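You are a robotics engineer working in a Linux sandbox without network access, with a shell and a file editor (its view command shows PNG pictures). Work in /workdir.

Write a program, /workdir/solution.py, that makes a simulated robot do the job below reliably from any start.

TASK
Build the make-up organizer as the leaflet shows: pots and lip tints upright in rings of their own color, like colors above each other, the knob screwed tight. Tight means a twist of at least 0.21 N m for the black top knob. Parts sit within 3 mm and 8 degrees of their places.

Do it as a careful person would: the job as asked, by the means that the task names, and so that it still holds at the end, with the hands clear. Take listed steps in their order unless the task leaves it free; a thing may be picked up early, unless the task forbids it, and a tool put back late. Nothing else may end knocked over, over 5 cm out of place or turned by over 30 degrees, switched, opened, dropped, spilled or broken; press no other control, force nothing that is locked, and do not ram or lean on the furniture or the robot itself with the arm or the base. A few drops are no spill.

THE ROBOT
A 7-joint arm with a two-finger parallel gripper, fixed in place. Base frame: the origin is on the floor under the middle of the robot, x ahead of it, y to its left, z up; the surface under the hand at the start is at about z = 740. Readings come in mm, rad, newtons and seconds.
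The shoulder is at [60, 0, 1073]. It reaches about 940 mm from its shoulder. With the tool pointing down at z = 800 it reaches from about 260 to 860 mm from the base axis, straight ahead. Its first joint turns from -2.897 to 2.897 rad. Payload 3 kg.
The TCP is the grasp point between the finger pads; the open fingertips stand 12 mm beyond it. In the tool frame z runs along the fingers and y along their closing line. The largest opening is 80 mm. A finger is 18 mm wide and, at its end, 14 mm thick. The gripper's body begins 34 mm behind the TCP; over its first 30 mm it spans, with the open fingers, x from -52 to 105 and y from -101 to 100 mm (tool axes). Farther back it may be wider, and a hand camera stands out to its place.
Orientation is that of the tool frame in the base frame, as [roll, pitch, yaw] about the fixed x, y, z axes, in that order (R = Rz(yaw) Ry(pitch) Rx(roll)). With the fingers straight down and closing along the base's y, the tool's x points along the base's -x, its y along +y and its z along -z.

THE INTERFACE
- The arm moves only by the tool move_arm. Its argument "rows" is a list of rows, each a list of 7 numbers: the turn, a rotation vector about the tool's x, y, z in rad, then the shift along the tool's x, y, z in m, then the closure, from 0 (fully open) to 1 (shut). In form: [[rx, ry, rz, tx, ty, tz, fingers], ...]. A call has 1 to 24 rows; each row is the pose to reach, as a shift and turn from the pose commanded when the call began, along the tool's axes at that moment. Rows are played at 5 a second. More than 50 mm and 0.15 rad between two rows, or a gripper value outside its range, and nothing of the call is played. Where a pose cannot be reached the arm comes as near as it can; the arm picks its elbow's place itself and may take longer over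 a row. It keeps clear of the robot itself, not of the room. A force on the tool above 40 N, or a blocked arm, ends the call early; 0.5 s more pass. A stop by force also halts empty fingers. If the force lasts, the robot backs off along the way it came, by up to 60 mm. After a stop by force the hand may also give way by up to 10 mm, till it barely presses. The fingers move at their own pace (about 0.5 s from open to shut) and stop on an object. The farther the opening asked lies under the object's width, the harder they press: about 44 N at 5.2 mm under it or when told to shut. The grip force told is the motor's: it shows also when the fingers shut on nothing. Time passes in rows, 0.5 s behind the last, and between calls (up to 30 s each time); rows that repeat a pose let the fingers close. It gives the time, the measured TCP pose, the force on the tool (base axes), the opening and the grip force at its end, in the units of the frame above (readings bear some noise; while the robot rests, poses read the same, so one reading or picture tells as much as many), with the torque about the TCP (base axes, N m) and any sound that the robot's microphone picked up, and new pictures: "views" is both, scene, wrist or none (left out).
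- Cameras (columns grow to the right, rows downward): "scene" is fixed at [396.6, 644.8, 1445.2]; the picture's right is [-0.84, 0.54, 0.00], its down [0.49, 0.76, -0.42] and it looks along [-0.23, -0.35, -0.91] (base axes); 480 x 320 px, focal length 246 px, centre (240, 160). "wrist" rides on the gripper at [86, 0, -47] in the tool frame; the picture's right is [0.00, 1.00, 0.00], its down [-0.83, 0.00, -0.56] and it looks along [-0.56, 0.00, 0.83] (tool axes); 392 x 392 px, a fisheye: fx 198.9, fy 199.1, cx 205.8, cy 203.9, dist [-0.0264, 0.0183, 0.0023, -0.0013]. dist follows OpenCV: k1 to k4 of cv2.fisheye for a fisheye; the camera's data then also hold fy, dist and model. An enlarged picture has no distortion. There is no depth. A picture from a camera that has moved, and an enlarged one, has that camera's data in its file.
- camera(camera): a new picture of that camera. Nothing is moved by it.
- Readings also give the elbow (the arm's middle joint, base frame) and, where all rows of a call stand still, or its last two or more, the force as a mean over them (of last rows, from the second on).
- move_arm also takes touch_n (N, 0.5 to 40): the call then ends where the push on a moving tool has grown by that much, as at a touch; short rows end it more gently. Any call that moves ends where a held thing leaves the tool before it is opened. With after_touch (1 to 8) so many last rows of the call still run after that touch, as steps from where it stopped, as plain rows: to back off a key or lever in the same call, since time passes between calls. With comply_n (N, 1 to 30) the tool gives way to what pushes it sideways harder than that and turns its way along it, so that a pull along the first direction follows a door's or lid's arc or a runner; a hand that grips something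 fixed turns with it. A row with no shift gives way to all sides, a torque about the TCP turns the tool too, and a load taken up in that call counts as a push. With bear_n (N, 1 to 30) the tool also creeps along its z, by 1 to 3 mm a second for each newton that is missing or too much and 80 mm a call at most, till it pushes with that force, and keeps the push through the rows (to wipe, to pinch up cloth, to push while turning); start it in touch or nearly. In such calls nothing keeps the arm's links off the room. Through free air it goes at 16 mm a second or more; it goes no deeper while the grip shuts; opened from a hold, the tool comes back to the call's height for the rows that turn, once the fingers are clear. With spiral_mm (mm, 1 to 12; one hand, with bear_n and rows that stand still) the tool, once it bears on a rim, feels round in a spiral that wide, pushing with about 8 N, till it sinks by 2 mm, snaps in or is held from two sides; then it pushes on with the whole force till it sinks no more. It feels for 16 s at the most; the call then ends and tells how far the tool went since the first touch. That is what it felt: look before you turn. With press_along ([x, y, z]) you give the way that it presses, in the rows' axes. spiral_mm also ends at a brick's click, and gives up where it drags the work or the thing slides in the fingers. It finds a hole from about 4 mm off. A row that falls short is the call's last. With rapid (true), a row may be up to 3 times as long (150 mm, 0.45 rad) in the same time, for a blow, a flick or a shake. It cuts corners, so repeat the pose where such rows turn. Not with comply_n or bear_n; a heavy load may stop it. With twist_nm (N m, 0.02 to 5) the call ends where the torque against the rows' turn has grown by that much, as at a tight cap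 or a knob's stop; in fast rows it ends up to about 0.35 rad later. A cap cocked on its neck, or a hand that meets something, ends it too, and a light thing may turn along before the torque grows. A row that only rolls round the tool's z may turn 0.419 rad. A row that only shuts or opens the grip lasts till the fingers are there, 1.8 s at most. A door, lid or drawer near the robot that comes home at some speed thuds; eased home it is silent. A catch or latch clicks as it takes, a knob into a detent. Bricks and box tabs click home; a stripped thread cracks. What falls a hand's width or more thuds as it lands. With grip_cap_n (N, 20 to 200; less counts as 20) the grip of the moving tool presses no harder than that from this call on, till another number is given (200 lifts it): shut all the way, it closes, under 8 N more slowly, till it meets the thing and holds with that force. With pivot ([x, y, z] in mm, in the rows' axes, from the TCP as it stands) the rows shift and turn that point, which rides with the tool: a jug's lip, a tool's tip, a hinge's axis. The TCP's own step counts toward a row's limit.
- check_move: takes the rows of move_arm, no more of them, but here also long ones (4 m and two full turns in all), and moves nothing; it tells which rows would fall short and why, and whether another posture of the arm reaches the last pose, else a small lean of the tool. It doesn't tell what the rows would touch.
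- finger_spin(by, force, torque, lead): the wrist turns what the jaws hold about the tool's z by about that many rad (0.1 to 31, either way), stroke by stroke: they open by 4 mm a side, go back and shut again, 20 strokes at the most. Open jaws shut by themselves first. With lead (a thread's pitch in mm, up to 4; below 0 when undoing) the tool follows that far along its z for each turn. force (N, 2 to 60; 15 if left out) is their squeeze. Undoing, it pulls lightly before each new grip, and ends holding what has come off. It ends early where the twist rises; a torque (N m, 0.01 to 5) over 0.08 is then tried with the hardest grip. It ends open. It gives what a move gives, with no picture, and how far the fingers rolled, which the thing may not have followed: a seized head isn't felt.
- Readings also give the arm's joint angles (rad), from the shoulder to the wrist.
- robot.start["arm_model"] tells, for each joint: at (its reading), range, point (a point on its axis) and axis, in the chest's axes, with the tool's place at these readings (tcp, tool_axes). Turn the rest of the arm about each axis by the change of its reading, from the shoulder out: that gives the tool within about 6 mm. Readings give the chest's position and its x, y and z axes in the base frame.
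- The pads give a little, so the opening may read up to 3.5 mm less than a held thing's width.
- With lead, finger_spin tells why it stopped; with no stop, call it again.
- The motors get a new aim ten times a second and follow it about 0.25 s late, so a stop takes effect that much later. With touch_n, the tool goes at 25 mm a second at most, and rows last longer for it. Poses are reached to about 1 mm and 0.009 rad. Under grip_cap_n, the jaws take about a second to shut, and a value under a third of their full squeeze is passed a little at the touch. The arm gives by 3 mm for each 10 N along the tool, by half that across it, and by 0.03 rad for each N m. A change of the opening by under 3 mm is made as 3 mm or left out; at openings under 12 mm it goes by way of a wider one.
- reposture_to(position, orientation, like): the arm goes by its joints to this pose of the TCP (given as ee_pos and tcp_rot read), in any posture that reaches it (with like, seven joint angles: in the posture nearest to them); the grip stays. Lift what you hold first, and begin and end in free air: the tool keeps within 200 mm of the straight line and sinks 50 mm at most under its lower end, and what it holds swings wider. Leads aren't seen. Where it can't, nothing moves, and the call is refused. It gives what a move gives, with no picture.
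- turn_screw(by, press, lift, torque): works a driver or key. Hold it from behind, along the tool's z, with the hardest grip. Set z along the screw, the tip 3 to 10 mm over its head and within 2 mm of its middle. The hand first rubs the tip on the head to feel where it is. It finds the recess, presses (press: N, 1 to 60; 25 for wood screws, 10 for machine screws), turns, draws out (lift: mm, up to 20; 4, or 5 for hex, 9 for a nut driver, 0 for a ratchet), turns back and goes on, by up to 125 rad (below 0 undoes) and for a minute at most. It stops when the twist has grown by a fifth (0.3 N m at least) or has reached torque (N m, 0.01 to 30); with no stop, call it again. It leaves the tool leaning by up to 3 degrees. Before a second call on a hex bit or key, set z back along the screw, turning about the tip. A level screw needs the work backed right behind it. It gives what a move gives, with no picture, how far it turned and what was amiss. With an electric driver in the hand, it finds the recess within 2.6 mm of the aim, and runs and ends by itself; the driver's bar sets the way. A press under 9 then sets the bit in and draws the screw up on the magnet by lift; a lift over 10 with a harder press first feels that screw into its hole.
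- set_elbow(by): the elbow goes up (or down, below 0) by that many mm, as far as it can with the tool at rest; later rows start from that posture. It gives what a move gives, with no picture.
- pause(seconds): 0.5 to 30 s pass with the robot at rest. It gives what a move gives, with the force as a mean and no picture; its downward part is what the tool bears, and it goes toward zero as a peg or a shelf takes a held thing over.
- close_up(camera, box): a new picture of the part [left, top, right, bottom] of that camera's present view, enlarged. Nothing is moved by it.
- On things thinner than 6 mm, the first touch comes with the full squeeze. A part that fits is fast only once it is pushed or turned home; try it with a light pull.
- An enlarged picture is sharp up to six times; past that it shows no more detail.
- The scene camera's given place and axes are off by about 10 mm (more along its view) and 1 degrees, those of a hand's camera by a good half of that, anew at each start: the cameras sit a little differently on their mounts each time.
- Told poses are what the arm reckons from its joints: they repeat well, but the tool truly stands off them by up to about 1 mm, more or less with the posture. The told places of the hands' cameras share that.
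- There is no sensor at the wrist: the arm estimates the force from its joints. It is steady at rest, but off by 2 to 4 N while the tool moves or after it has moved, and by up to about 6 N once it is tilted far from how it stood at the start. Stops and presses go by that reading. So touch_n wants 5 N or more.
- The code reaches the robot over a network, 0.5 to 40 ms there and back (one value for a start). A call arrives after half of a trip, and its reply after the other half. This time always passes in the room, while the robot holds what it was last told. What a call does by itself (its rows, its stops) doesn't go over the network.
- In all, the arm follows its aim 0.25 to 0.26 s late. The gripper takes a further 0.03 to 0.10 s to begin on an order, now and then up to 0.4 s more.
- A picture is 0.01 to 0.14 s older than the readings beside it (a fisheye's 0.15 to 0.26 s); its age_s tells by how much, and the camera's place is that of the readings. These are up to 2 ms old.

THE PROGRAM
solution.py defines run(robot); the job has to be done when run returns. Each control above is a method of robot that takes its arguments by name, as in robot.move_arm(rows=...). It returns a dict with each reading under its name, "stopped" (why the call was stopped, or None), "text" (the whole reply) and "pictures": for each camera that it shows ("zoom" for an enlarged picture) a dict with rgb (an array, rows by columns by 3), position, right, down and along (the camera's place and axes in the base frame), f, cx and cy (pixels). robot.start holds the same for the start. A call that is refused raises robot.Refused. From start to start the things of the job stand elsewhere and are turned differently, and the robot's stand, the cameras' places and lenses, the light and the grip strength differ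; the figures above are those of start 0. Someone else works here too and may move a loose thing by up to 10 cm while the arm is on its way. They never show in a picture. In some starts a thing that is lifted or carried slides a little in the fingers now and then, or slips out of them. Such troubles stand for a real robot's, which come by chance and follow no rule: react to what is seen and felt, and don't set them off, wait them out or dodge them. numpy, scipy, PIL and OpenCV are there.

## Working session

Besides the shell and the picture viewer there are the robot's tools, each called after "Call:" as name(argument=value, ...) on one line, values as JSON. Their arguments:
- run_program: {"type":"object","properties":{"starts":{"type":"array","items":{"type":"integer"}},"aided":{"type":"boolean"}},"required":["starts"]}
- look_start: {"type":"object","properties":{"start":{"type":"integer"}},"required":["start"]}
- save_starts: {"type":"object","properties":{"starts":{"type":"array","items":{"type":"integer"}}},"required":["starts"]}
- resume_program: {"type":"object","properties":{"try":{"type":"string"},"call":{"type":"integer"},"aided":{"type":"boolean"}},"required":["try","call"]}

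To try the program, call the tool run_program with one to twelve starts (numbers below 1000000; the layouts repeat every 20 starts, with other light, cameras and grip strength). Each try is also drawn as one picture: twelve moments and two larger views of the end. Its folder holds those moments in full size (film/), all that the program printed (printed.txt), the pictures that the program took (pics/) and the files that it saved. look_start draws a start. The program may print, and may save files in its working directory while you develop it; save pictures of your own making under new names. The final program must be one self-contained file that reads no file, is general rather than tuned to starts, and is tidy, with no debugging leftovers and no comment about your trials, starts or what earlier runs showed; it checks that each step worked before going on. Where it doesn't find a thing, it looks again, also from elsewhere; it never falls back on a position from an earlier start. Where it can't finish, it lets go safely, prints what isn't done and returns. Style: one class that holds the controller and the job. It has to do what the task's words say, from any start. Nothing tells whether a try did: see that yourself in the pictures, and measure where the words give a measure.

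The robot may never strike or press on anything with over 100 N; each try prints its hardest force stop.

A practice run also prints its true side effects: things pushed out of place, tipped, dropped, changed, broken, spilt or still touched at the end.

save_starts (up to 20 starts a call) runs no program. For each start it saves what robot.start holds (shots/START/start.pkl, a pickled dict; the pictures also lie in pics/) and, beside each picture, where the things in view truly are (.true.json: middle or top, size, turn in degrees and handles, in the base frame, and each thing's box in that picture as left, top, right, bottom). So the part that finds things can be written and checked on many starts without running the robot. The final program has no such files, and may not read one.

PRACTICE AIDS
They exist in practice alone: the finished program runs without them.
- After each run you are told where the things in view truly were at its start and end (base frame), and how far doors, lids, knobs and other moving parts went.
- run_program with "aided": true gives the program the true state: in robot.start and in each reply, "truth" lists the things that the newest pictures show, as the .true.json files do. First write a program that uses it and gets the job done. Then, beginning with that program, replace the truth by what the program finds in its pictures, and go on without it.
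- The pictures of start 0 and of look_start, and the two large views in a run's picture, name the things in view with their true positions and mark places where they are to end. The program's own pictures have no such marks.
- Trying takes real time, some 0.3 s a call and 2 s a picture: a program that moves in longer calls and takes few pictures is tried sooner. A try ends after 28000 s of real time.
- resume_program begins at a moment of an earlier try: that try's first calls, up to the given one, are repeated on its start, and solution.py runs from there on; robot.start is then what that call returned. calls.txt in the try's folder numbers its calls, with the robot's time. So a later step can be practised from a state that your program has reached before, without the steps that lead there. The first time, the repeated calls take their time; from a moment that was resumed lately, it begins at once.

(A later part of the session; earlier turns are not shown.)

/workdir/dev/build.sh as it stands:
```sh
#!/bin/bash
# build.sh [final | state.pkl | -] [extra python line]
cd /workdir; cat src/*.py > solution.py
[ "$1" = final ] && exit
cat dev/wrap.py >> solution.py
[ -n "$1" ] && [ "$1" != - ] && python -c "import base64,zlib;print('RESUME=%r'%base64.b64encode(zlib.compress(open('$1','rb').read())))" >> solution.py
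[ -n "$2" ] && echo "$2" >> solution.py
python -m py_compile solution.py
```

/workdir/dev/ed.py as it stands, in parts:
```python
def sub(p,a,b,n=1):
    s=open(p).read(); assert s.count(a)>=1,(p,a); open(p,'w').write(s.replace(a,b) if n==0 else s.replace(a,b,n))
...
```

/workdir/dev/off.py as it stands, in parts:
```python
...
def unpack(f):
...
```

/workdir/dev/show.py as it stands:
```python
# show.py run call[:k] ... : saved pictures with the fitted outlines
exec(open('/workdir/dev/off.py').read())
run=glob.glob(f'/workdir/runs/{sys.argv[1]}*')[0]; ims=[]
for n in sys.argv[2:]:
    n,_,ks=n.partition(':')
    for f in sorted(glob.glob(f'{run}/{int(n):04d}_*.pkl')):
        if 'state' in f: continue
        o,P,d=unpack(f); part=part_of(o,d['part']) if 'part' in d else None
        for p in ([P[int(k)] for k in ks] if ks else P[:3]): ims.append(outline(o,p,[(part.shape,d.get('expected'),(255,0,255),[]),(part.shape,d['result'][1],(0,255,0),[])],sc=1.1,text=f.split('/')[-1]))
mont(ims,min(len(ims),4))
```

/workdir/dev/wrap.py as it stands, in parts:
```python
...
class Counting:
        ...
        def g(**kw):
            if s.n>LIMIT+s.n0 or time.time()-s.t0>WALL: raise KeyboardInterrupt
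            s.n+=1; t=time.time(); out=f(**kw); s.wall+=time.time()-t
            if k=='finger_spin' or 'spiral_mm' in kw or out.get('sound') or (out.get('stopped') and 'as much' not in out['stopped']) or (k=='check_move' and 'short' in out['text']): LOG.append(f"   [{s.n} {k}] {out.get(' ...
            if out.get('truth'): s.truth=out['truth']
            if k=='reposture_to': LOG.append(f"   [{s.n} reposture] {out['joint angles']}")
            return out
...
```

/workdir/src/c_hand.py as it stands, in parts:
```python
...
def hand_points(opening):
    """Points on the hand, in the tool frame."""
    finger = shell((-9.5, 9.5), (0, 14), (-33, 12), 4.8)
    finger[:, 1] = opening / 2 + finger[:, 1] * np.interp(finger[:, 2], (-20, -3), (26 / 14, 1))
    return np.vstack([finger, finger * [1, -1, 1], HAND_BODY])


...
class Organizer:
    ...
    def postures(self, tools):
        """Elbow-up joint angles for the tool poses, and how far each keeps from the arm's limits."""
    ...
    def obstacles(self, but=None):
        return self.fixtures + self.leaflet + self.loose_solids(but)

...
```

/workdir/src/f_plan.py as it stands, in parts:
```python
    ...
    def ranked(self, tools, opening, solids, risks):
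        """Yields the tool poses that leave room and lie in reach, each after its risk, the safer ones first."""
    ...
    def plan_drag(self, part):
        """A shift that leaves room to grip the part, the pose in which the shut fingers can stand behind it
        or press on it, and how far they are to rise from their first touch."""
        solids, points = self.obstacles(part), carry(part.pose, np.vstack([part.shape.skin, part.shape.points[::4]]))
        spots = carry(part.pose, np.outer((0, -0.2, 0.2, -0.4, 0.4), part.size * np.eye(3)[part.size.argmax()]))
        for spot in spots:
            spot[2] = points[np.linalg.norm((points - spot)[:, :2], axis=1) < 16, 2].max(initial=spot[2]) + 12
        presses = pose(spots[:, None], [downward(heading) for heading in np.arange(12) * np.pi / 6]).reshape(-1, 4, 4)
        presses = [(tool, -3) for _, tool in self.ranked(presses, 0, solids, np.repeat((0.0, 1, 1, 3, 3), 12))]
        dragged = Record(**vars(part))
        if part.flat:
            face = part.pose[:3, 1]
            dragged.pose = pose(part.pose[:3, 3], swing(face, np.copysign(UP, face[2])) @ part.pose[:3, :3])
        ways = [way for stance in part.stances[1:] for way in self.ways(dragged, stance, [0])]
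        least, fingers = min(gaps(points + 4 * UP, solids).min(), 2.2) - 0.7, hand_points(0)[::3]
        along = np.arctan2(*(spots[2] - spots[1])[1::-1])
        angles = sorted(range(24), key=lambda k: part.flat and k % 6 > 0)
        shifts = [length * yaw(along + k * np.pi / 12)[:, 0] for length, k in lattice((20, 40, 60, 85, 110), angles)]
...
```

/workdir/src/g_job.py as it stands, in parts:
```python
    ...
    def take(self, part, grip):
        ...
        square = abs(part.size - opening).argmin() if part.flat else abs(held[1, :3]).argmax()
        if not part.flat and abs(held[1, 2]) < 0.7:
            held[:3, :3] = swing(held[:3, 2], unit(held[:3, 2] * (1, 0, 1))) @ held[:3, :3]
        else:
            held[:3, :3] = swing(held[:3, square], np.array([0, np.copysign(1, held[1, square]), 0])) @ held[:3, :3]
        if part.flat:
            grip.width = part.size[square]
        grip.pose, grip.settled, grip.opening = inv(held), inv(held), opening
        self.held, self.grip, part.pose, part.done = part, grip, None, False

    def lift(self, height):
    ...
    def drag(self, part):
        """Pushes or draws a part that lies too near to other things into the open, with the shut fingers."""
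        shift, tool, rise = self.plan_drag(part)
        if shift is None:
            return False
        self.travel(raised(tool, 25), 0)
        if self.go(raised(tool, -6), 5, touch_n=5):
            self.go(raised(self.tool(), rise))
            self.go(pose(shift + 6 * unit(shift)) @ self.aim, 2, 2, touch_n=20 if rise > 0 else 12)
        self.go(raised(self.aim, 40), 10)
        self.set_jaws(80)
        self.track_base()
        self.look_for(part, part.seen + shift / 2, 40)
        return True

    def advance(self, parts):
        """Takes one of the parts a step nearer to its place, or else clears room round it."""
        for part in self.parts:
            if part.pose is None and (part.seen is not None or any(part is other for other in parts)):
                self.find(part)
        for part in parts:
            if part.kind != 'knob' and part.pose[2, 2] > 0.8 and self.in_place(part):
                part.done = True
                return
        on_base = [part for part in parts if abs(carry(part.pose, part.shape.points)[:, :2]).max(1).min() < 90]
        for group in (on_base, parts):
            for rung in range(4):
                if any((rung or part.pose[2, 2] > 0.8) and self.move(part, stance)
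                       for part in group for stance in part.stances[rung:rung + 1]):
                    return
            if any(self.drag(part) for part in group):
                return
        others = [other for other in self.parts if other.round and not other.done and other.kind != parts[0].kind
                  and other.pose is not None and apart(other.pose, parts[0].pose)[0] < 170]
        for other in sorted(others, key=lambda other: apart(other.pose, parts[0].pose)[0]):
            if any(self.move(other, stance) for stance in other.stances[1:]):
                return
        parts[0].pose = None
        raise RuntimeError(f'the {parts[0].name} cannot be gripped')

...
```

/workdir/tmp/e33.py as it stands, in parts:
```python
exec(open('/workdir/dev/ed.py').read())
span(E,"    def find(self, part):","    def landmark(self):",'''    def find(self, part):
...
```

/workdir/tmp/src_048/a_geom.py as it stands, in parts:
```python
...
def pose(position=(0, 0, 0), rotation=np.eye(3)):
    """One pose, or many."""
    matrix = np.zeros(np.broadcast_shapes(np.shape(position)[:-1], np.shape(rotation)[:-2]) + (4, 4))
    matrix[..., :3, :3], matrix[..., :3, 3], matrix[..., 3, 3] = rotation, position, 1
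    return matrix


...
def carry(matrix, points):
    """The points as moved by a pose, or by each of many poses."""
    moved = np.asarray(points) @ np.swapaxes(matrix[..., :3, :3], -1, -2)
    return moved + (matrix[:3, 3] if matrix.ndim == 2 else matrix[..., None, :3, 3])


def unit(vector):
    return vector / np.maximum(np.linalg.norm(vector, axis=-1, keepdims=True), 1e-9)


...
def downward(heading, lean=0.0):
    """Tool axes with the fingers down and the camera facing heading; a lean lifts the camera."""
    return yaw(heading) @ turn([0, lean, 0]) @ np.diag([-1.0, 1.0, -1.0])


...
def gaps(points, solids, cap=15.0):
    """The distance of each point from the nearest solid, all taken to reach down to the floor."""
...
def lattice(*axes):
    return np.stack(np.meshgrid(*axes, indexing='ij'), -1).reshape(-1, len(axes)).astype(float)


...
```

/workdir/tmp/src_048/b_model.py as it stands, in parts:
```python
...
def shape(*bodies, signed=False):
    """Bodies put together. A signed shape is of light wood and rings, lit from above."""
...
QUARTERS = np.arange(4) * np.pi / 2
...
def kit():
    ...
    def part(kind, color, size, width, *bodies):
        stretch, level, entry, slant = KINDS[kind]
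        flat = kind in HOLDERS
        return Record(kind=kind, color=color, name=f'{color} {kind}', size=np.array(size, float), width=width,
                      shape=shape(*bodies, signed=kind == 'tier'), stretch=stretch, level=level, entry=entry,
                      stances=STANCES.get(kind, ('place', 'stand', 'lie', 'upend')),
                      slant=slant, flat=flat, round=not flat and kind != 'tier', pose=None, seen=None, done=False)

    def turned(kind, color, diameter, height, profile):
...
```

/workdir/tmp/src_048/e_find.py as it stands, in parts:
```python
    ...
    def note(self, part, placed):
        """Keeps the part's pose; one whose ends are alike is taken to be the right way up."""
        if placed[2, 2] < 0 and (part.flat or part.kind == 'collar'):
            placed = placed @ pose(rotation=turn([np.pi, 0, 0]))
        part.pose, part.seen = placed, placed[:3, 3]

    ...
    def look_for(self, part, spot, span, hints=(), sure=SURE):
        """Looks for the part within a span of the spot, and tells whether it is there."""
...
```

```bash
cd /workdir && cat > tmp/w4.py <<'E'
exec(open('/workdir/dev/off.py').read())
for f,n in(('048_start241/0214_locate','walnut rail'),('048_start241/0433_locate','walnut rail')):
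    o,P,d=unpack(f'runs/{f}.pkl'); part=[p for p in o.parts if p.name==n and p.pose is None][0]; o.note(part,d['result'][1]); o.reachable=lambda *a:True
    print(part.pose)
    points=carry(part.pose, np.vstack([part.shape.skin, part.shape.points[::4]]))
    print(points.min(0),points.max(0))
    s,T,r=o.plan_drag(part); print(s,r)
    for sg in (1,-1):
        way=unit(part.pose[:3,0]*(1,1,0))*sg; centre=part.pose[:3,3]
        x, y, _ = centre + (((points - centre) @ way).min() - 18) * way
        spots = lattice([x], [y], points[:, 2].min() + np.array([13.5, 15.5]))
        tools = pose(spots[:, None], [downward(np.arctan2(way[1], way[0]) + side) for side in QUARTERS]).reshape(-1,4,4)
        print(way,x,y,gaps(carry(tools,hand_points(0)),o.obstacles(),8).min(1), o.postures(tools)[1])
        for t in tools[:2]:
            pts=carry(t,hand_points(0)); g=gaps(pts,o.obstacles(),8); print('  worst',pts[g.argmin()],hand_points(0)[g.argmin()])
    print([(p.name,p.pose[:3,3]) for p in o.parts if p.pose is not None and p.kind in('rail','tint')])
E
python tmp/w4.py; python dev/show.py 048_start241 214 2>&1 | tail -2
```

```text
[[  -0.01   -0.5    -0.87 -106.21]
 [   1.     -0.     -0.01  -20.11]
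 [  -0.     -0.87    0.5     9.78]
 [   0.      0.      0.      1.  ]]
[-120.82  -96.19    0.14] [-91.59  55.97  19.42]
[  0.57 -85.     0.  ] -3
[-0.01  1.   -0.  ] -105.58043450485997 -114.11112387162541 [-6.19 -0.36 -6.19 -0.36 -6.19  1.64 -6.19  1.64] [0.48 0.45 0.48 0.48 0.48 0.45 0.48 0.48]
  worst [-179.86 -114.61   47.64] [  0.    74.29 -34.  ]
  worst [-89.04 -75.37  45.64] [ 16.8  -38.63 -32.  ]
[ 0.01 -1.    0.  ] -106.83125342195609 73.89151746462431 [-6.44 -7.95 -8.5  -7.95 -6.44 -7.95 -8.5  -7.95] [0.12 0.58 0.58 0.58 0.12 0.58 0.58 0.58]
  worst [-181.19   84.6    47.64] [ 11.2  -74.29 -34.  ]
  worst [-112.73  118.42   47.64] [  5.6   44.57 -34.  ]
[('walnut rail', array([-0.27, 81.51, 29.  ])), ('walnut rail', array([81.35,  0.22, 29.  ])), ('walnut rail', array([  1.  , -80.76,  28.99])), ('walnut rail', array([-106.21,  -20.11,    9.78])), ('red tint', array([-183.41,  188.16,   23.12])), ('purple tint', array([-112.26,  116.95,   35.36])), ('pink tint', array([-177.93, -117.29,   23.29])), ('orange tint', array([-184.12,   83.75,   23.31]))]
[[  -0.      0.      1.   -103.94]
 [  -1.     -0.     -0.    -21.4 ]
 [   0.     -1.      0.      2.42]
 [   0.      0.      0.      1.  ]]
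[-119.24  -97.46   -0.08] [-88.64  54.65   4.92]
[ -0.34 -85.     0.  ] -3
[-0. -1.  0.] -103.55945847630645 72.5963401834321 [-8.96 -7.16 -8.96 -7.16 -8.96 -7.16 -8.96 -7.16] [0.12 0.59 0.59 0.59 0.12 0.58 0.58 0.58]
  worst [-183.74   84.12   47.42] [ 11.2  -80.23 -34.  ]
  worst [-114.58  117.21   47.42] [ 11.2   44.57 -34.  ]
[ 0.  1. -0.] -104.32218814053194 -115.40211399262813 [-7.2  -0.58 -7.2  -0.58 -7.2   1.42 -7.2   1.42] [0.48 0.46 0.48 0.48 0.48 0.46 0.48 0.48]
  worst [-178.61 -115.1    47.42] [  0.    74.29 -34.  ]
  worst [-87.39 -82.78  45.42] [ 16.8  -32.69 -32.  ]
[('walnut rail', array([-0.27, 81.51, 29.  ])), ('walnut rail', array([81.35,  0.22, 29.  ])), ('walnut rail', array([  1.  , -80.76,  28.99])), ('walnut rail', array([-103.94,  -21.4 ,    2.42])), ('red tint', array([-183.41,  188.16,   23.12])), ('purple tint', array([-112.26,  116.95,   35.36])), ('pink tint', array([-177.93, -117.29,   23.29])), ('orange tint', array([-184.12,   83.75,   23.31]))]
```

```bash
cd /workdir && cat dev/wrap.py && cat dev/ed.py && ls runs/048_start239/*state* runs/048_start240/*state* runs/048_start241/*state* | xargs -n1 | sed 's#runs/##' | tr '\n' ' '
```

```text
# ======== dev wrapper
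import pickle, time, base64, zlib, traceback
np.set_printoptions(precision=2, suppress=True, linewidth=200)
class Counting:
    def __init__(s, r, start, n): s.r=r; s.n=n; s.start=start; s.Refused=r.Refused; s.wall=0; s.t0=time.time(); s.n0=n; s.truth=[]
    def __getattr__(s, k):
        f=getattr(s.r,k)
        def g(**kw):
            if s.n>LIMIT+s.n0 or time.time()-s.t0>WALL: raise KeyboardInterrupt
            s.n+=1; t=time.time(); out=f(**kw); s.wall+=time.time()-t
            if k=='finger_spin' or 'spiral_mm' in kw or out.get('sound') or (out.get('stopped') and 'as much' not in out['stopped']) or (k=='check_move' and 'short' in out['text']): LOG.append(f"   [{s.n} {k}] {out.get('stopped')} | {out.get('sound')} | {out['text'][:120] if k=='check_move' else (out['ee_pos'],out['text'][out['text'].find('chest axes')+60:][-200:].replace(chr(10),'; ')) if k!='move_arm' or 'spiral_mm' in kw else ''}")
            if out.get('truth'): s.truth=out['truth']
            if k=='reposture_to': LOG.append(f"   [{s.n} reposture] {out['joint angles']}")
            return out
        return g
SURVEY=False; FORCE=[]; LOG=[]; LIMIT=750; WALL=2100; TROUBLES=4
def desc(T):
    return 'None' if T is None else f"{T[:3,3].round(1)} ax{T[:3,2].round(3)} yaw{np.degrees(np.arctan2(T[1,0],T[0,0])):.1f}"
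class Dev(Organizer):
    count=0; pending=None; dropped=[]
    def log(s,*a): LOG.append(f"{s.robot.n:4d} t{s.reading['t']:.0f} "+' '.join(str(x) for x in a))
    def develop(s,shot,wrist=True):
        p=super().develop(shot,wrist); p.jpg=cv2.imencode('.png',shot['rgb'])[1]; p.call=s.robot.n; return p
    def keep(s,tag,pictures,**kw):
        ps=[Record(**{k:v for k,v in vars(p).items() if k not in('lab','hsv','likeness','eye','depth','vacant')}) for p in pictures]
        name=f'{s.robot.n:04d}_{tag}.pkl'
        pickle.dump(dict(pictures=ps,state=s.state(),**kw),open(name,'wb'))
    def state(s):
        return dict(base=s.base,board=s.board,site=s.site,mount=s.mount,aim=s.aim,opening=s.opening,fixtures=s.fixtures,leaflet=s.leaflet,n=s.robot.n,reading={k:v for k,v in s.reading.items() if k!='pictures'},
                    parts=[{k:v for k,v in vars(p).items() if k in('pose','seen','done','tries')} for p in s.parts],held=[i for i,p in enumerate(s.parts) if p is s.held],
                    grip=s.grip and Record(**{k:v for k,v in vars(s.grip).items() if k!='points'}),start={k:(v if k!='pictures' else {'wrist':{**v['wrist'],'rgb':np.zeros(v['wrist']['rgb'].shape[:2]+(0,))}}) for k,v in s.robot.start.items()})
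    def snap(s,*a):
        s.last=super().snap(*a); return s.last
    def fit(s,*a,**k):
        r=super().fit(*a,**k); s.fits=getattr(s,'fits',[])[-50:]+[(a[1],*r)]; return r
    def feel_height(s):
        z=s.site[2,3]; r=super().feel_height(); s.log('feel_height',r,round(z,1),s.site[2,3].round(1)); return r
    def find_leaflet(s,P):
        s.keep('survey',P); super().find_leaflet(P); lf=s.leaflet[0]; s.log('leaflet',round(lf[0]-lf[3]),round(lf[2],3))
    def calibrate(s,P,**k):
        q=super().calibrate(P,**k); s.log('calibrate',round(q,2),s.site[:3,3],s.mount[:3,3]); return q
    def spot_base(s,*a):
        r=super().spot_base(*a); s.log('spot_base',round(r[0],2),desc(r[1])); return r
    def find_in_holders(s,P):
        super().find_in_holders(P)
        s.log('holders',[(round(float(q),2),p.pose is not None and round(float(p.pose[0,3]),1)) for (a,T,q),p in zip(s.fits[-8:],s.parts)])
    def locate(s,part,P,lo,hi,hints=(),decoys=()):
        t=time.process_time(); r=super().locate(part,P,lo,hi,hints,decoys); s.log('locate',part.name,round(r[0],2),desc(r[1]),s.tru(r[1]) if r[1] is not None and len(P)<6 else '',f'{time.process_time()-t:.1f}s')
        if len(P)<6: s.keep('locate',P,part=part.name,result=r,box=(lo,hi),hints=hints,truth=s.robot.truth)
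        return r
    def confirm(s,part,T):
        r=super().confirm(part,T); a,F,q=s.fits[-1]; m=s.match(part.shape,F[None],s.views([s.last],s.obstacles(part)))[0]
        s.log('confirm',part.name,'FAIL' if r is None else 'ok',f'sup {q:.2f} match {m:.2f} d',(F-T)[:3,3].round(1),round(turn_of(F[:3,:3]@T[:3,:3].T)[2]*1e3)); s.keep('confirm',[s.last],part=part.name,expected=T,result=(q,F)); return r
    def plan(s,part,stance):
        t=time.process_time(); g=super().plan(part,stance)
        if g: T=part.pose@g.pose; s.log('PLAN',part.name,stance,f'risk {g.risk:.1f} w{g.width} at',inv(g.pose)[:3,3].round(1),f'lean {np.arcsin(T[2,0]):.2f} head {np.degrees(np.arctan2(-T[0,1],T[1,1])):.0f} {time.process_time()-t:.1f}s')
        else: s.log('PLAN',part.name,stance,f'none {time.process_time()-t:.1f}s')
        return g
    def take(s,part,grip):
        super().take(part,grip); s.log('took',s.reading['opening'],s.tru(s.tool()@inv(grip.pose)) if 0 else '')
    def drag(s,part):
        t=time.process_time(); r=super().drag(part); s.log('DRAG',part.name,r,desc(part.pose)); return r
    def plan_drag(s,part):
        t=time.process_time(); r=super().plan_drag(part); s.log('plan_drag',desc(r[1]),r[0],r[2],f'{time.process_time()-t:.1f}s'); return r
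    def travel(s,end,opening=None):
        k=[i for i,p in enumerate(s.parts) if p is s.held]
        if k and k[0] in s.force and k[0] not in s.dropped:
            s.dropped=s.dropped+k; way=s.route(s.aim,end); poses=[]
            for stop in way: poses+=s.line(stop,start=poses[-1] if poses else None)
            n=int(np.random.default_rng(int(s.reading['t']*10)).uniform(.15,1)*len(poses)); rows=s.rows(poses[max(0,n-18):n+2]) if n<=18 else None
            if rows is None: s.play(poses[:n-18]); rows=s.rows(poses[n-18:n+2])
            for r in rows[-2:]: r[6]=float(max(0,1-(s.reading['opening']+5)/80))
            s.reading=s.robot.move_arm(rows=rows+rows[-1:]*2,views='none'); s.aim=s.tool(); lost,s.held=s.held,None; lost.seen=(s.aim@inv(s.grip.pose))[:3,3]; s.opening=s.reading['opening']
            s.log('FORCED DROP',lost.name,n,len(poses),lost.seen.round()); raise RuntimeError('forced')
        return super().travel(end,opening)
    def tru(s,T):
        if not s.robot.truth: return ''
        e,t=min(((carry(inv(s.site),t['centre'])-T[:3,3],t) for t in s.robot.truth),key=lambda x:np.linalg.norm(x[0]))
        return f" TRUE{(e@s.tool()[:3,:3]).round(1)} tilt {t['tilt']}/{np.degrees(np.arccos(T[2,2].clip(-1,1))):.0f}" if np.linalg.norm(e)<60 else ''
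    def gauge(s,p):
        a=s.grip.settled; s.keep('gauge',[p],part=s.held.name,before=a,expected=s.tool()@inv(a),result=(0,None)); s.fits=[]; r=super().gauge(p); A,B=inv(a),inv(s.grip.pose); T=inv(s.tool()); w=max(s.fits[1:],key=lambda f:f[2]); W=T@w[1]
        s.log('gauge','SLID' if r else '',f'sup {s.fits[0][2]:.2f} d',(B-A)[:3,3].round(1),(turn_of(B[:3,:3]@A[:3,:3].T)*1e3).round(),f'wide {w[2]:.2f}',(W-A)[:3,3].round(1),(turn_of(W[:3,:3]@A[:3,:3].T)*1e3).round(),s.tru(s.tool()@B))
        f=f'{s.robot.n:04d}_gauge.pkl'; d=pickle.load(open(f,'rb')); d['result']=(0,s.tool()@B); pickle.dump(d,open(f,'wb')); return r
    def hover(s,stance):
        r=super().hover(stance); T=s.aim; s.log('hover',r[0],r[1][:3,3].round(),f'lean {np.arcsin(T[2,0]):.2f} head {np.degrees(np.arctan2(-T[0,1],T[1,1])):.0f}'); return r
    def align(s,T,p):
        r=super().align(T,p); a,F,q=s.fits[-1]; s.log(f'align sup {q:.2f}',(r-T)[:3,3].round(1),(turn_of(r[:3,:3]@T[:3,:3].T)*1e3).round()); return r
    def settle(s,goal,lever=0):
        n=s.robot.n; super().settle(goal,lever); T=s.tool(); s.log('settle',s.robot.n-n,(T-goal)[:3,3].round(1),(turn_of(T[:3,:3]@goal[:3,:3].T)*1e3).round())
    def height_over(s,T):
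        h=super().height_over(T)
        if s.pending!=s.robot.n: s.log('height',(s.tool()@inv(s.grip.pose)-T)[:3,3].round(1),'F',(np.array(s.reading['wrist_force'])@s.aim[:3,:3].T@s.aim[:3,:3]@s.site[:3,:3]).round(1),'M',(np.array(s.reading['torque'])@s.site[:3,:3]).round(2))
        s.pending=s.robot.n; return h
    def insert(s,T):
        r=super().insert(T)
        if not r: s.log('insert MISSED')
        return r
    def track_base(s):
        a=s.base; super().track_base(); s.log('track_base',[round(f[2],2) for f in s.fits[-2:]],desc(s.fits[-1][1]),'->',desc(s.base))
    def lift(s,h):
        r=super().lift(h)
        if not r: s.log('STUCK',s.reading['wrist_force'])
        return r
    def lower(s,T):
        s.pending=s.robot.n; return super().lower(T)
    def rate(s,part,*a,**k):
        r=super().rate(part,*a,**k)
        if part.done: s.log('rate',part.name,round(r[0],2),desc(r[1]))
        return r
    def leave(s,stance,T):
        p=s.held; super().leave(stance,T); s.log('== delivered',p.name,stance,p.done,'' if p.done else desc(p.pose))
    def advance(s,parts):
        pickle.dump(s.state(),open(f'{s.robot.n:04d}_state.pkl','wb'))
        if SURVEY: raise KeyboardInterrupt
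        s.troubles=getattr(s,'troubles',0)
        if s.troubles>TROUBLES: raise KeyboardInterrupt
        try: super().advance(parts)
        except Exception as e: s.log('!! TROUBLE',repr(e)); s.troubles+='forced' not in repr(e); raise
    def survey(s,*a,**k):
        if not (RESUME and s.count==0): super().survey(*a,**k)
        s.count+=1
    def find_site(s): return [] if RESUME else super().find_site()
RESUME=None
def run(robot):
    st=RESUME and pickle.loads(zlib.decompress(base64.b64decode(RESUME))); t=time.time()
    o=Dev(Counting(robot,st['start'] if st else robot.start,st['n'] if st else 0))
    g=np.random.default_rng(int(abs(robot.start['pictures']['scene']['position'][0])*100)) if not st else None
    o.force=FORCE if isinstance(FORCE,list) else [int(g.choice(c)) for c in FORCE]
    if st:
        o.board=st.get('board',(st.get('board_hue'),.46))
        for k in('site','mount','aim','opening','fixtures','reading'): setattr(o,k,st.get(k,26))
        o.leaflet=st.get('leaflet') or o.fixtures[-22:]; o.base=st.get('base',np.eye(4)); o.fixtures=BOARD_SOLIDS+slid(BASE_SOLIDS,o.base)
        for p,d in zip(o.parts,st['parts']): vars(p).update(d)
    try: o.work()
    except KeyboardInterrupt: print('ABORTED')
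    except Exception: print(traceback.format_exc()[-900:])
    finally:
        print(f"calls {o.robot.n} sim {o.reading['t']:.0f}s wall {time.time()-t:.0f}s in calls {o.robot.wall:.0f}s; missed {sum('MISSED' in l for l in LOG)} slid {sum('SLID' in l for l in LOG)} fail {sum('FAIL' in l for l in LOG)}")
        open('log.txt','w').write('\n'.join(LOG)+'\n'); pickle.dump(o.state(),open('end.pkl','wb'))
def sub(p,a,b,n=1):
    s=open(p).read(); assert s.count(a)>=1,(p,a); open(p,'w').write(s.replace(a,b) if n==0 else s.replace(a,b,n))
def span(p,a,b,new):
    s=open(p).read(); i=s.index(a); j=s.index(b,i); open(p,'w').write(s[:i]+new+s[j:])
A,B,C,D,E,F,G=['/workdir/src/'+n+'.py' for n in('a_geom','b_model','c_hand','d_vision','e_find','f_plan','g_job')]; W='/workdir/dev/wrap.py'
048_start239/0086_state.pkl 048_start239/0113_state.pkl 048_start239/0132_state.pkl 048_start239/0153_state.pkl 048_start239/0175_state.pkl 048_start239/0198_state.pkl 048_start239/0242_state.pkl 048_start239/0262_state.pkl 048_start239/0282_state.pkl 048_start239/0302_state.pkl 048_start239/0327_state.pkl 048_start239/0346_state.pkl 048_start239/0365_state.pkl 048_start239/0386_state.pkl 048_start239/0425_state.pkl 048_start239/0448_state.pkl 048_start239/0491_state.pkl 048_start239/0515_state.pkl 048_start239/0538_state.pkl 048_start239/0572_state.pkl 048_start239/0605_state.pkl 048_start239/0637_state.pkl 048_start239/0669_state.pkl 048_start239/0703_state.pkl 048_start239/0734_state.pkl 048_start239/0765_state.pkl 048_start239/0796_state.pkl 048_start239/0827_state.pkl 048_start239/0858_state.pkl 048_start239/0889_state.pkl 048_start239/0922_state.pkl 048_start239/0953_state.pkl 048_start239/0985_state.pkl 048_start240/0100_state.pkl 048_start240/0118_state.pkl 048_start240/0137_state.pkl 048_start240/0159_state.pkl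 048_start240/0204_state.pkl 048_start240/0224_state.pkl 048_start240/0259_state.pkl 048_start240/0280_state.pkl 048_start240/0301_state.pkl 048_start240/0320_state.pkl 048_start240/0340_state.pkl 048_start240/0359_state.pkl 048_start240/0377_state.pkl 048_start240/0396_state.pkl 048_start240/0419_state.pkl 048_start240/0454_state.pkl 048_start240/0475_state.pkl 048_start240/0498_state.pkl 048_start240/0542_state.pkl 048_start240/0559_state.pkl 048_start240/0580_state.pkl 048_start240/0637_state.pkl 048_start240/0655_state.pkl 048_start240/0677_state.pkl 048_start240/0718_state.pkl 048_start240/0737_state.pkl 048_start240/0779_state.pkl 048_start240/0818_state.pkl 048_start240/0859_state.pkl 048_start240/0902_state.pkl 048_start240/0945_state.pkl 048_start240/0986_state.pkl 048_start240/1027_state.pkl 048_start240/1070_state.pkl 048_start240/1111_state.pkl 048_start240/1154_state.pkl 048_start240/1195_state.pkl 048_start240/1237_state.pkl 048_start240/1278_state.pkl 048_start240/1321_state.pkl 048_start241/0106_state.pkl 048_start241/0126_state.pkl 048_start241/0145_state.pkl 048_start241/0166_state.pkl 048_start241/0191_state.pkl 048_start241/0245_state.pkl 048_start241/0275_state.pkl 048_start241/0305_state.pkl 048_start241/0335_state.pkl 048_start241/0369_state.pkl 048_start241/0400_state.pkl 048_start241/0433_state.pkl 048_start241/0465_state.pkl 048_start241/0494_state.pkl 048_start241/0527_state.pkl 048_start241/0563_state.pkl 048_start241/0593_state.pkl 048_start241/0626_state.pkl 048_start241/0659_state.pkl 048_start241/0695_state.pkl 048_start241/0725_state.pkl 048_start241/0761_state.pkl 048_start241/0791_state.pkl 048_start241/0827_state.pkl 048_start241/0860_state.pkl 048_start241/0892_state.pkl 048_start241/0921_state.pkl 048_start241/0957_state.pkl 048_start241/0990_state.pkl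 048_start241/1025_state.pkl 048_start241/1058_state.pkl 048_start241/1091_state.pkl 048_start241/1121_state.pkl 048_start241/1154_state.pkl 048_start241/1187_state.pkl 048_start241/1220_state.pkl 048_start241/1256_state.pkl 048_start241/1286_state.pkl 048_start241/1322_state.pkl 048_start241/1355_state.pkl 048_start241/1390_state.pkl 048_start241/1423_state.pkl 048_start241/1453_state.pkl 048_start241/1484_state.pkl 048_start241/1517_state.pkl 
```

```bash
cd /workdir && cat src/e_find.py
```

```text
    # ------------------------------------------------------------ looking

    def look_around(self, target, distance, radius, count, leans=(0, 0.3), but=None, earlier=()):
        """Pictures of the target from sides that differ as much as reach and room allow."""
        target = np.asarray(target, float)
        rotations = np.array([downward(heading, lean) for heading in np.arange(16) * np.pi / 8 for lean in leans])
        tools = pose(target - rotations @ (distance * VIEW + CAMERA), rotations)
        points = carry(tools, self.load_points(self.opening))
        tools = tools[(self.postures(tools)[1] > 0.2) & (gaps(points, self.obstacles(self.held)).min(1) > 14)
                      & (points[..., 2].min(1) > 78)]
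        if not len(tools):
            return self.look_around(target, distance + 50, radius, count, (0.3, 0, -0.3), but) if distance < 420 else []
        eyes = carry(tools, [CAMERA])[:, 0]
        spots = target + lattice((-8, 8), (-8, 8), (0, 8))
        clear = np.array([(free_run(eye, spots, self.obstacles(but)) > 1).mean() for eye in eyes])
        sides = [unit(self.eye(picture)[:3, 3] - target) for picture in earlier]
        pictures = []
        while len(pictures) < count and clear.max() > -1:
            novelty = np.min([np.linalg.norm(unit(eyes - target) - side, axis=1) for side in sides]
                             + [np.full(len(tools), 0.8)], 0)
            best = np.argmax(2 * clear + novelty - 0.08 * np.array([apart(t, self.aim)[1] for t in tools]))
            clear[best] = -9
            if self.reachable(tools[best]):
                self.travel(tools[best])
                pictures.append(self.snap(target, radius))
                sides.append(unit(eyes[best] - target))
        return pictures

    def spot_base(self, picture, axes):
        """The best match for the base's four rings in one picture, and its score."""
        views = self.views([picture], [])
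        key = np.array([*np.multiply(CORNERS['purple'], POT_RING), PLATE])
        rotations = np.array([yaw(angle) for angle in np.arange(36) * np.pi / 18])
        results = [self.search(BASE, pose(seed - rotations @ key, rotations), views, (5, 5, 0), (0, 0, 0.08))
                   for seed in self.seeds('purple', views, (*axes, [PLATE]))[:12]]
        whole = [result for result in results if self.pixels(views[0], carry(result[1], BASE.skin))[2].mean() > 0.8]
        return max([(0, None)] + whole, key=lambda result: result[0])

    def feel_height(self):
        """Touches the top of the rod, which tells the site's height better than pictures do."""
        tools = pose((0, 0, ROD_TOP + 12), [downward(angle) for angle in QUARTERS])
        tool = tools[self.postures(tools)[1].clip(None, 0.4).argmax()]
        self.travel(raised(tool, 12), 0)
        touched = self.go(raised(tool, -7), 2, touch_n=5)
        error = self.tool()[2, 3] - tool[2, 3]
        self.go(raised(self.aim, 40))
        self.set_jaws(80)
        felt = touched and abs(error) < 5
        self.set_site(self.site @ pose((0, 0, error * felt)))
        return felt

    def find_site(self):
        """Finds the base, then measures its place and the hand camera's seat from close by."""
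        room = np.arange(-100, 1000, 6), np.arange(-1000, 1000, 6)
        for azimuth in (None, 0.8, 0, -0.8, 1.6, -1.6):
            self.set_site(pose((0, 0, 752)))
            self.fixtures, self.leaflet, self.mount = [block((-2000, 2000), (-2000, 2000), (-100, 120))], [], np.eye(4)
            pictures = []
            if azimuth is not None:
                pictures = self.look_around(yaw(azimuth) @ (620, 0, 0), 420, 400, 1, (0.3,))
            pictures.append(self.develop(self.robot.camera(camera='scene')['pictures']['scene'], wrist=False))
            score, found = max((self.spot_base(picture, room) for picture in pictures), key=lambda result: result[0])
            if score < 0.1:
                continue
            self.set_site(self.site @ found)
            self.fixtures, self.leaflet = BOARD_SOLIDS + BASE_SOLIDS, leaflet(175, 0)
            pictures = self.look_around((0, 0, 20), 310, 160, 1, (0.5, 0.3))
            score, found = self.spot_base(pictures[0], [np.arange(-200, 200, 4)] * 2) if pictures else (0, None)
            if score < 0.15:
                continue
            self.set_site(self.site @ found)
            pictures += self.look_around((0, 0, 20), 290, 120, 3, (-0.2, -0.05), earlier=pictures)
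            if self.calibrate(pictures) < 0.2:
                continue
            pictures += self.look_around((0, 0, 20), 260, 120, 3, (0.45, 0.3), earlier=pictures[:1])
            if self.calibrate(pictures) > 0.45:
                if self.feel_height():
                    self.calibrate(pictures, rise=0.05)
                board = lattice(np.r_[-115:-95:5, 95:120:5], np.arange(-120, 100, 8), [0])
                self.board = np.median(np.vstack([view.hsv[v, u][seen] for view in self.views(pictures, self.fixtures)
                                                  for v, u, seen in [self.pixels(view, board)]]), 0)
                return pictures
        raise RuntimeError('the base was not found')

    def find_leaflet(self, pictures):
        """Finds the line on which the leaflet stands, so that the hand can keep clear of it."""
        xs, ys = np.arange(165.0, 260), np.arange(-120.0, 121, 10)
        strips = lattice(xs, ys, [TABLE]).reshape(len(xs), -1, 3).swapaxes(0, 1)
        feet = []
        for view in self.views([p for p in pictures if self.eye(p)[0, 3] < 190], self.fixtures):
            white, seen = self.sample(view, strips, COLORS.index('white'))
            seen = seen > 0
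            paper = ndimage.minimum_filter1d(white > 0, 7, origin=-3) & seen
            feet += [(xs[k], y) for k, y, row in zip(paper.argmax(1), ys, seen) if k > 3 and row[:k].all()]
        if len(feet) > 10:
            x, y = np.array(feet).T
            lines = lattice(xs, np.arange(-0.2, 0.2, 0.01))
            foot, slope = lines[(abs(lines[:, :1] + lines[:, 1:] * y - x) < 2).sum(1).argmax()]
            self.leaflet = leaflet(foot - 2, -slope)

    def bore(self, placed, views):
        """How plainly the knob's hole shows as a dark spot where this pose has it, from -1 to 1."""
        points = carry(placed, [(*at, -11) for radius in (1.6, 7.5) for at in radius * circle(12)])
        shades = []
        for view in views:
            v, u, seen = self.pixels(view, points)
            if seen.all() and unit(points[0] - view.eye[:3, 3]) @ placed[:3, 2] > 0.35:
                hole, face = np.median(view.hsv[v, u, 2].reshape(2, -1), 1) + 0.02
                shades.append(np.clip((0.83 - hole / face) / 0.15, -1, 1))
        return np.sum(shades) / (len(shades) + 0.5)

    def overlap(self, part, placed):
        """A rough measure, in mm, of how far the part would reach into other things at this pose."""
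        points = part.shape.skin * 0.9
        if part.flat:
            points = lattice(*[np.arange(1 - side / 2, side / 2, 2.5) for side in part.size * (1, 0.4, 1)])
        points = carry(placed, points)
        inside = np.zeros(len(points), bool)
        for other in self.parts:
            if other is part or other.pose is None:
                continue
            if other is not self.tier:
                inside |= (abs(carry(inv(other.pose), points)) < other.size / 2 + (0.5 if other.flat else -3)).all(1)
            elif not other.done:
                inside |= gaps(points, self.solids_of(other, other.pose)) < 0
        return max(25 * inside.mean(), -5 * gaps(points, CLIP_JAWS).min() - 6, -2 * gaps(points, GROUND).min() - 2)

    def rate(self, part, start, views, solids, reaches=(4, 3, 2, 1.2, 1)):
        """Fits the part from a rough pose, freely and as resting level. Gives the better score and pose."""
        def scored(placed, support):
            points = carry(placed, np.vstack([part.shape.points[::3], part.shape.skin]))
            air = gaps(points, props, 25)
            feet = points[air < max(air.min(), 0) + 7, :2] - placed[:2, 3]
            overhang = -(feet @ circle(12).T).max(0).min()
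            astray = max(air.min() - 5, overhang / 3 - 2, -gaps(points, self.leaflet).min() - 15, EDGE - placed[0, 3])
            astray = max(min(astray, 6), min(self.overlap(part, placed), 12))
            share = 0.62 if part.flat else 0.5
            score = share * support + (1 - share) * self.match(part.shape, placed[None], views)[0] - astray / 20
            score -= 0.2 * max(2 - sum(self.pixels(view, points, np.inf)[2].mean() for view in views), 0)
            return score + (0.1 * self.bore(placed, views) if part.kind == 'knob' else 0), placed

        props = self.fixtures + self.loose_solids(part)
        score, placed = scored(*self.fit(part.shape, start, views, solids, np.repeat((3, 0.1), 3), reaches))
        axis = abs(placed[2, :3]).argmax()
        if part.flat or axis == 2 and abs(placed[2, 2]) > 0.8:
            level = swing(placed[:3, axis], UP * np.sign(placed[2, axis])) @ placed[:3, :3]
        else:
            axis, level = 0, swing(placed[:3, 2], unit(placed[:3, 2] * (1, 1, 0))) @ placed[:3, :3]
        grounds = np.array(BOARD_SOLIDS[:2] + BASE_BLOCKS[:1])
        height = grounds[beside(placed[None, :3, 3], grounds)[0] < 0, 7].max() + part.size[axis] / 2
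        far = part.flat and score < SURE + 0.2
        if abs(height - placed[2, 3]) < 4 + 10 * far and apart(placed, pose(rotation=level))[1] < 0.3 + 0.2 * far:
            resting = scored(*self.fit(part.shape, pose((*placed[:2, 3], height), level), views, solids,
                                       np.array([3, 3, 0.1, 1e-4, 1e-4, 0.1]), reaches if far else reaches[-3:]))
            return max((score, placed), (resting[0] + 0.06, resting[1]), key=lambda result: result[0])
        return score, placed

    def locate(self, part, pictures, low, high, hints=(), decoys=()):
        """The best score and pose for the part, lying in any way between two corners but not at the decoys."""
        if not pictures:
            return 0, None
        solids = self.obstacles(part)
        views = self.views(pictures, solids)
        turns = np.array([yaw(angle) for angle in np.arange(16) * np.pi / 8])
        stances = {'tier': [turns], 'collar': [turns[:1], turns @ turn([np.pi / 2, 0, 0])]}.get(
            part.kind, [turns, turns @ turn([np.pi / 2, 0, 0])] + [turn([[np.pi, 0, 0]])] * part.round)
        if part.kind == 'tier':
            stances.append(turn(self.random.uniform(-0.9, 0.9, (900, 3)) * (1, 1, 0)) @ turns[np.arange(900) % 16])
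        else:
            for count, pitch in [(700, 0.05), (900, 0.5), (900, 1.6)] if part.flat else [(200, 0.1)]:
                angles = self.random.uniform(-1, 1, (count, 3)) * (np.pi, pitch, np.pi)
                stances.append(Rotation.from_euler('xyz', angles).as_matrix())
        keys = part.shape.skin[part.shape.colors == COLORS.index(part.color)]
        seeds = self.seeds(part.color, views, [np.arange(a, b, 6) for a, b in zip(low, high)])
        if len(seeds):
            seeds = seeds[(gaps(seeds, self.fixtures + self.loose_solids(part), 75) < 75)
                          & (gaps(seeds, self.leaflet) > -15) & (gaps(seeds, BASE_BLOCKS[1:]) > 1)]
        in_ring = (np.linalg.norm(abs(seeds[:, :2]) - POT_RING, axis=1) < 27) & (seeds[:, 2] < PLATE + 14)
        finds = [(0, None)]

        def consider(start, views):
            score, placed = self.rate(part, start, views, solids)
            if all(np.linalg.norm(placed[:3, 3] - decoy) > 25 for decoy in decoys):
                finds.append((score, placed))
                finds.sort(key=lambda find: -find[0])

        for placed in [*hints, *self.slots(part)]:
            if (placed[:3, 3] > low).all() and (placed[:3, 3] < high).all():
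                consider(placed, views)
        for count, seed in enumerate(seeds[np.argsort(in_ring, kind='stable')][:14]):
            if finds[0][0] > SURE + (0.37 if part.flat and count < 3 else 0.25):
                break
            near = [view for view in views if self.pixels(view, seed + lattice(*[(-8, 8)] * 3))[2].any()]
            for rotations in stances:
                rotations = rotations[np.arange(max(128, len(rotations))) % len(rotations)]
                shares = self.random.random((len(rotations), 1))
                anchors = self.random.choice(keys, len(rotations)) * shares + keys.mean(0) * (1 - shares)
                poses = pose(seed - (rotations @ anchors[..., None])[..., 0], rotations)
                poses = poses[np.argsort(-self.match(part.shape, poses, near))[:7]]
                spin = np.array([0.3, 0.3, 1]) * min(0.25, 8 / part.size.max())
                if len(rotations) > 128:
                    for _ in range(2):
                        poses = self.search(part.shape, poses, near, 6, 2 * spin[2], 0.3)[1][None]
                score, placed = self.search(part.shape, poses, near, 3, spin)
                if score > max(0.1, finds[0][0] - 0.35):
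                    consider(placed, near)
        if part.kind in SQUAT and finds[0][0] > 0:
            middle = finds[0][1][:3, 3]
            for rotation in (*FLIPS[:2, :3, :3], *turns @ turn([np.pi / 2, 0, 0])):
                consider(pose(middle, rotation), views)
        for _ in range(3 * part.flat):
            score, placed = finds[0]
            for change in NEAR_MISSES if 0 < score < SURE + 0.37 else ():
                consider(placed @ change, views)
            if finds[0][0] < score + 0.02:
                break
        return finds[0]

    def note(self, part, placed):
        """Keeps the part's pose; one whose ends are alike is taken to be the right way up."""
        if placed[2, 2] < 0 and (part.flat or part.kind == 'collar'):
            placed = placed @ pose(rotation=turn([np.pi, 0, 0]))
        part.pose, part.seen = placed, placed[:3, 3]

    def find_in_holders(self, pictures):
        """Finds the rails and dividers that stand in the slots of their holders."""
        parts = [part for part in self.parts if part.flat]
        for k, part in enumerate(parts):
            part.pose = pose((*HOLDERS[part.kind][k % 4], part.size[2] / 2))
        for part in parts:
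            solids = self.obstacles(part)
            views = self.views(pictures, solids)
            placed, support = self.fit(part.shape, part.pose, views, solids, np.array([4, 1, 0.02, 1e-3, 1e-4, 0.01]),
                                       (6, 4, 3, 2, 1.2, 1))
            part.pose = None
            if support + self.match(part.shape, placed[None], views)[0] > 2 * SURE:
                self.note(part, placed)

    def survey(self, pictures, leans=(-0.15, 0.15), zones=ZONES, sure=SURE):
        """Looks over the table for all parts that are missing. Doubtful finds get a closer look."""
        pictures = list(pictures)
        for zone in zones:
            pictures += self.look_around((*zone, 10), 330, 175, 3, leans)
        if all(part.pose is None for part in self.parts):
            self.find_leaflet(pictures)
            self.find_in_holders(pictures)
        for part in sorted(self.parts, key=lambda part: -part.size.prod() * (1 - part.flat)):
            decoys = []
            while part.pose is None and len(decoys) < 3:
                score, placed = self.locate(part, pictures, (-260, -520, -6), (230, 480, 150), decoys=decoys)
                if score < 0.2:
                    break
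                if score > SURE + 0.2:
                    self.note(part, placed)
                elif not self.look_for(part, placed[:3, 3], 30, [placed], sure):
                    decoys.append(placed[:3, 3])

    def look_for(self, part, spot, span, hints=(), sure=SURE):
        """Looks for the part within a span of the spot, and tells whether it is there."""
        part.pose, reach = None, span + part.size.max() / 2
        pictures = self.look_around(spot, 190 + reach, reach, 3, (-0.25, 0.05, 0.3))
        low, high = (spot - reach).clip((-np.inf, -np.inf, -6)), (spot + reach).clip(None, (np.inf, np.inf, 150))
        decoys = []
        while len(decoys) < 3:
            score, placed = self.locate(part, pictures, low, high, hints, decoys)
            if span <= 40 and score > sure:
                self.note(part, placed)
            if span <= 40 or score < 0.15 or self.look_for(part, placed[:3, 3], 15, [placed], sure):
                break
            decoys.append(placed[:3, 3])
        return part.pose is not None

    def find(self, part):
        """Finds a part that is missing: first near to where it was last, then all over the table,
        and at last with less asked of its looks."""
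        for leans, sure in (((0.05, 0.35), SURE), ((-0.35, -0.1), 0.75 * SURE)):
            if part.seen is None or not self.look_for(part, np.array([*part.seen[:2], 25]), 125, sure=sure):
                self.survey([], leans, ZONES + OUTSKIRTS, sure)
            if part.pose is not None:
                return
        raise LookupError(f'the {part.name} was not found')

    def landmark(self):
        """The shape and pose of what shows best where the organizer stands."""
        return (self.tier.shape, self.tier.pose) if self.tier.done else (BASE, self.base)

    def track_base(self):
        """Measures how far the base has slid on the board, and takes all that stands in it along."""
        form, start = self.landmark()
        views = self.views(self.look_around(start[:3, 3], 270, 110, 3, (-0.3, -0.1)), [])
        if not views:
            return
        fits, freedom = [], np.array([2, 2, 0.02, 1e-4, 1e-4, 0.03])
        for rough in (start, self.search(form, start[None], views, (8, 8, 0), (0, 0, 0.12))[1]):
            solids = slid(self.obstacles(self.held), rough @ inv(start))
            fits.append(self.fit(form, rough, views, solids, freedom, (4, 3, 2, 1.2, 1)))
        found, support = max(fits, key=lambda result: result[1])
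        if support > SURE and np.dot(apart(found, start), (1, 50)) > 1:
            slide = found @ inv(start)
            self.base = slide @ self.base
            self.fixtures = BOARD_SOLIDS + slid(BASE_SOLIDS, self.base)
            for part in self.parts:
                if part.done:
                    self.note(part, slide @ part.pose)

    def confirm(self, part, expected):
        """The part's pose if a picture from here shows it where it is expected, else None."""
        solids = self.obstacles(part)
        views = self.views([self.snap(carry(expected, part.shape.points), 14)], solids)
        spin = 1.5 / part.size.max()
        freedom = np.array([1.5, 1.5, 0.05, spin / 30, spin / 30, spin])
        placed, support = self.fit(part.shape, expected, views, solids, freedom)
        score = 0.75 * support + 0.25 * self.match(part.shape, placed[None], views)[0]
        return placed if score > SURE and apart(placed, expected)[0] < 4 else None
```

```bash
cd /workdir && python - <<'E'
exec(open('/workdir/dev/ed.py').read())
sub(B,"""slant=slant, flat=flat, round=not flat and kind != 'tier', pose=None, seen=None, done=False)""",
"""slant=slant, flat=flat, round=not flat and kind != 'tier',
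                      pose=None, seen=None, wedged=False, done=False)""")
sub(F,"""        presses = [(tool, -3) for _, tool in self.ranked(presses, 0, solids, np.repeat((0.0, 1, 1, 3, 3), 12))]
""","""        risks = np.repeat((0.0, 1, 1, 3, 3), 12)
        presses = [] if part.wedged else [(tool, -3) for _, tool in self.ranked(presses, 0, solids, risks)]
""")
sub(G,"""        self.look_for(part, part.seen + shift / 2, 40)
        return True
""","""        before = part.seen
        if self.look_for(part, before + shift / 2, 40):
            part.wedged = (part.seen - before) @ shift < shift @ shift / 5
        return True
""")
sub(G,"""        parts[0].pose = None
        raise""","""        parts[0].pose, parts[0].wedged = None, False
        raise""")
sub(G,"""        self.held, self.grip, part.pose, part.done = part, grip, None, False
""","""        self.held, self.grip = part, grip
        part.pose, part.wedged, part.done = None, False, False
""")
E
dev/build.sh runs/048_start241/0245_state.pkl "TROUBLES=6; WALL=16000; LIMIT=330"
```

```text
(no output)
```

Call:
resume_program(try="048_start241", call=245, aided=true)

```text
start 241: the program ran to its end; ended at 1029 s after 243 calls; force stops 3, the hardest at 40 N; side effects: none; picture: runs/049_start241/film.png
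truly, at the start (base frame, mm): long side rail middle [226.0, 651.0, 767.0], turned 45.0 degrees; white divider middle [117.0, 541.0, 775.0], turned 45.0 degrees; long side rail middle [251.0, 626.0, 767.0], turned 45.0 degrees; white divider middle [141.0, 516.0, 775.0], turned 45.0 degrees; long side rail middle [276.0, 601.0, 767.0], turned 45.0 degrees; white divider middle [166.0, 491.0, 775.0], turned 45.0 degrees; long side rail middle [300.0, 576.0, 767.0], turned 45.0 degrees; white divider middle [191.0, 467.0, 775.0], turned 45.0 degrees; red blush pot middle [534.0, 178.0, 756.0], turned -71.0 degrees; pink blush pot middle [226.0, 311.0, 756.0], turned 39.0 degrees; orange blush pot middle [429.0, 161.0, 768.0], turned -171.0 degrees; purple blush pot middle [431.0, 297.0, 768.0], turned -45.0 degrees; round upper tier middle [568.0, 343.0, 763.0], turned -75.0 degrees; brass collar middle [440.0, 560.0, 759.0], turned -24.0 degrees; red lip tint middle [95.0, 431.0, 775.0], turned -59.0 degrees; pink lip tint middle [314.0, 219.0, 775.0], turned 105.0 degrees
truly, at the end (base frame, mm): long side rail middle [142.0, 619.0, 749.0], turned 49.0 degrees; white divider middle [117.0, 541.0, 775.0], turned 45.0 degrees; long side rail middle [426.0, 371.0, 781.0], turned 48.0 degrees; white divider middle [141.0, 516.0, 775.0], turned 45.0 degrees; long side rail middle [420.0, 485.0, 781.0], turned -42.0 degrees; white divider middle [166.0, 491.0, 775.0], turned 45.0 degrees; long side rail middle [305.0, 479.0, 781.0], turned 49.0 degrees; white divider middle [191.0, 467.0, 775.0], turned 45.0 degrees; red blush pot middle [534.0, 178.0, 756.0], turned -71.0 degrees; pink blush pot middle [-19.0, 625.0, 756.0], turned 24.0 degrees; orange blush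 pot middle [429.0, 161.0, 768.0], turned -171.0 degrees; purple blush pot middle [703.0, 201.0, 756.0], turned -45.0 degrees; round upper tier middle [568.0, 343.0, 763.0], turned -75.0 degrees; brass collar middle [440.0, 560.0, 759.0], turned -24.0 degrees; red lip tint middle [95.0, 431.0, 775.0], turned -59.0 degrees; pink lip tint middle [582.0, 17.0, 775.0], turned 105.0 degrees
the walnut rail down.
Trying again: there is no room to put the walnut rail down.
Trying again: there is no room to put the walnut rail down.
Trying again: there is no room to put the walnut rail down.
Trying again: there is no room to put the walnut rail down.
Trying again: there is no room to put the walnut rail down.
Trying again: there is no room to put the walnut rail down.
Trying again: there is no room to put the walnut rail down.
Trying again: there is no room to put the walnut rail down.
Trying again: there is no room to put the walnut rail down.
Trying again: there is no room to put the walnut rail down.
Trying again: there is no room to put the walnut rail down.
Trying again: there is no room to put the walnut rail down.
Trying again: there is no room to put the walnut rail down.
Trying again: there is no room to put the walnut rail down.
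Trying again: there is no room to put the walnut rail down.
Trying again: there is no room to put the walnut rail down.
Trying again: there is no room to put the walnut rail down.
Trying again: there is no room to put the walnut rail down.
Trying again: there is no room to put the walnut rail down.
Trying again: there is no room to put the walnut rail down.
Trying again: there is no room to put the walnut rail down.
Trying again: there is no room to put the walnut rail down.
Trying again: there is no room to put the walnut rail down.
Trying again: there is no room to put the walnut rail down.
Trying again: there is no room to put the walnut rail down.
Trying again: there is no room to put the walnut rail down.
Trying again: there is no room to put the walnut rail down.
Trying again: there is no room to put the walnut rail down.
Trying again: there is no room to put the walnut rail down.
Trying again: there is no room to put the walnut rail down.
Trying again: there is no room to put the walnut rail down.
Trying again: there is no room to put the walnut rail down.
Trying again: there is no room to put the walnut rail down.
Trying again: there is no room to put the walnut rail down.
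Trying again: there is no room to put the walnut rail down.
Stopping: the walnut rail would not go in.
While stopping: there is no room to put the walnut rail down.
Not done: walnut rail, white divider, white divider, white divider, white divider, red pot, purple pot, pink pot, orange pot, tier, brass collar, black knob, red tint, purple tint, pink tint, orange tint.
calls 488 sim 1029s wall 483s in calls 370s; missed 0 slid 1 fail 0
```

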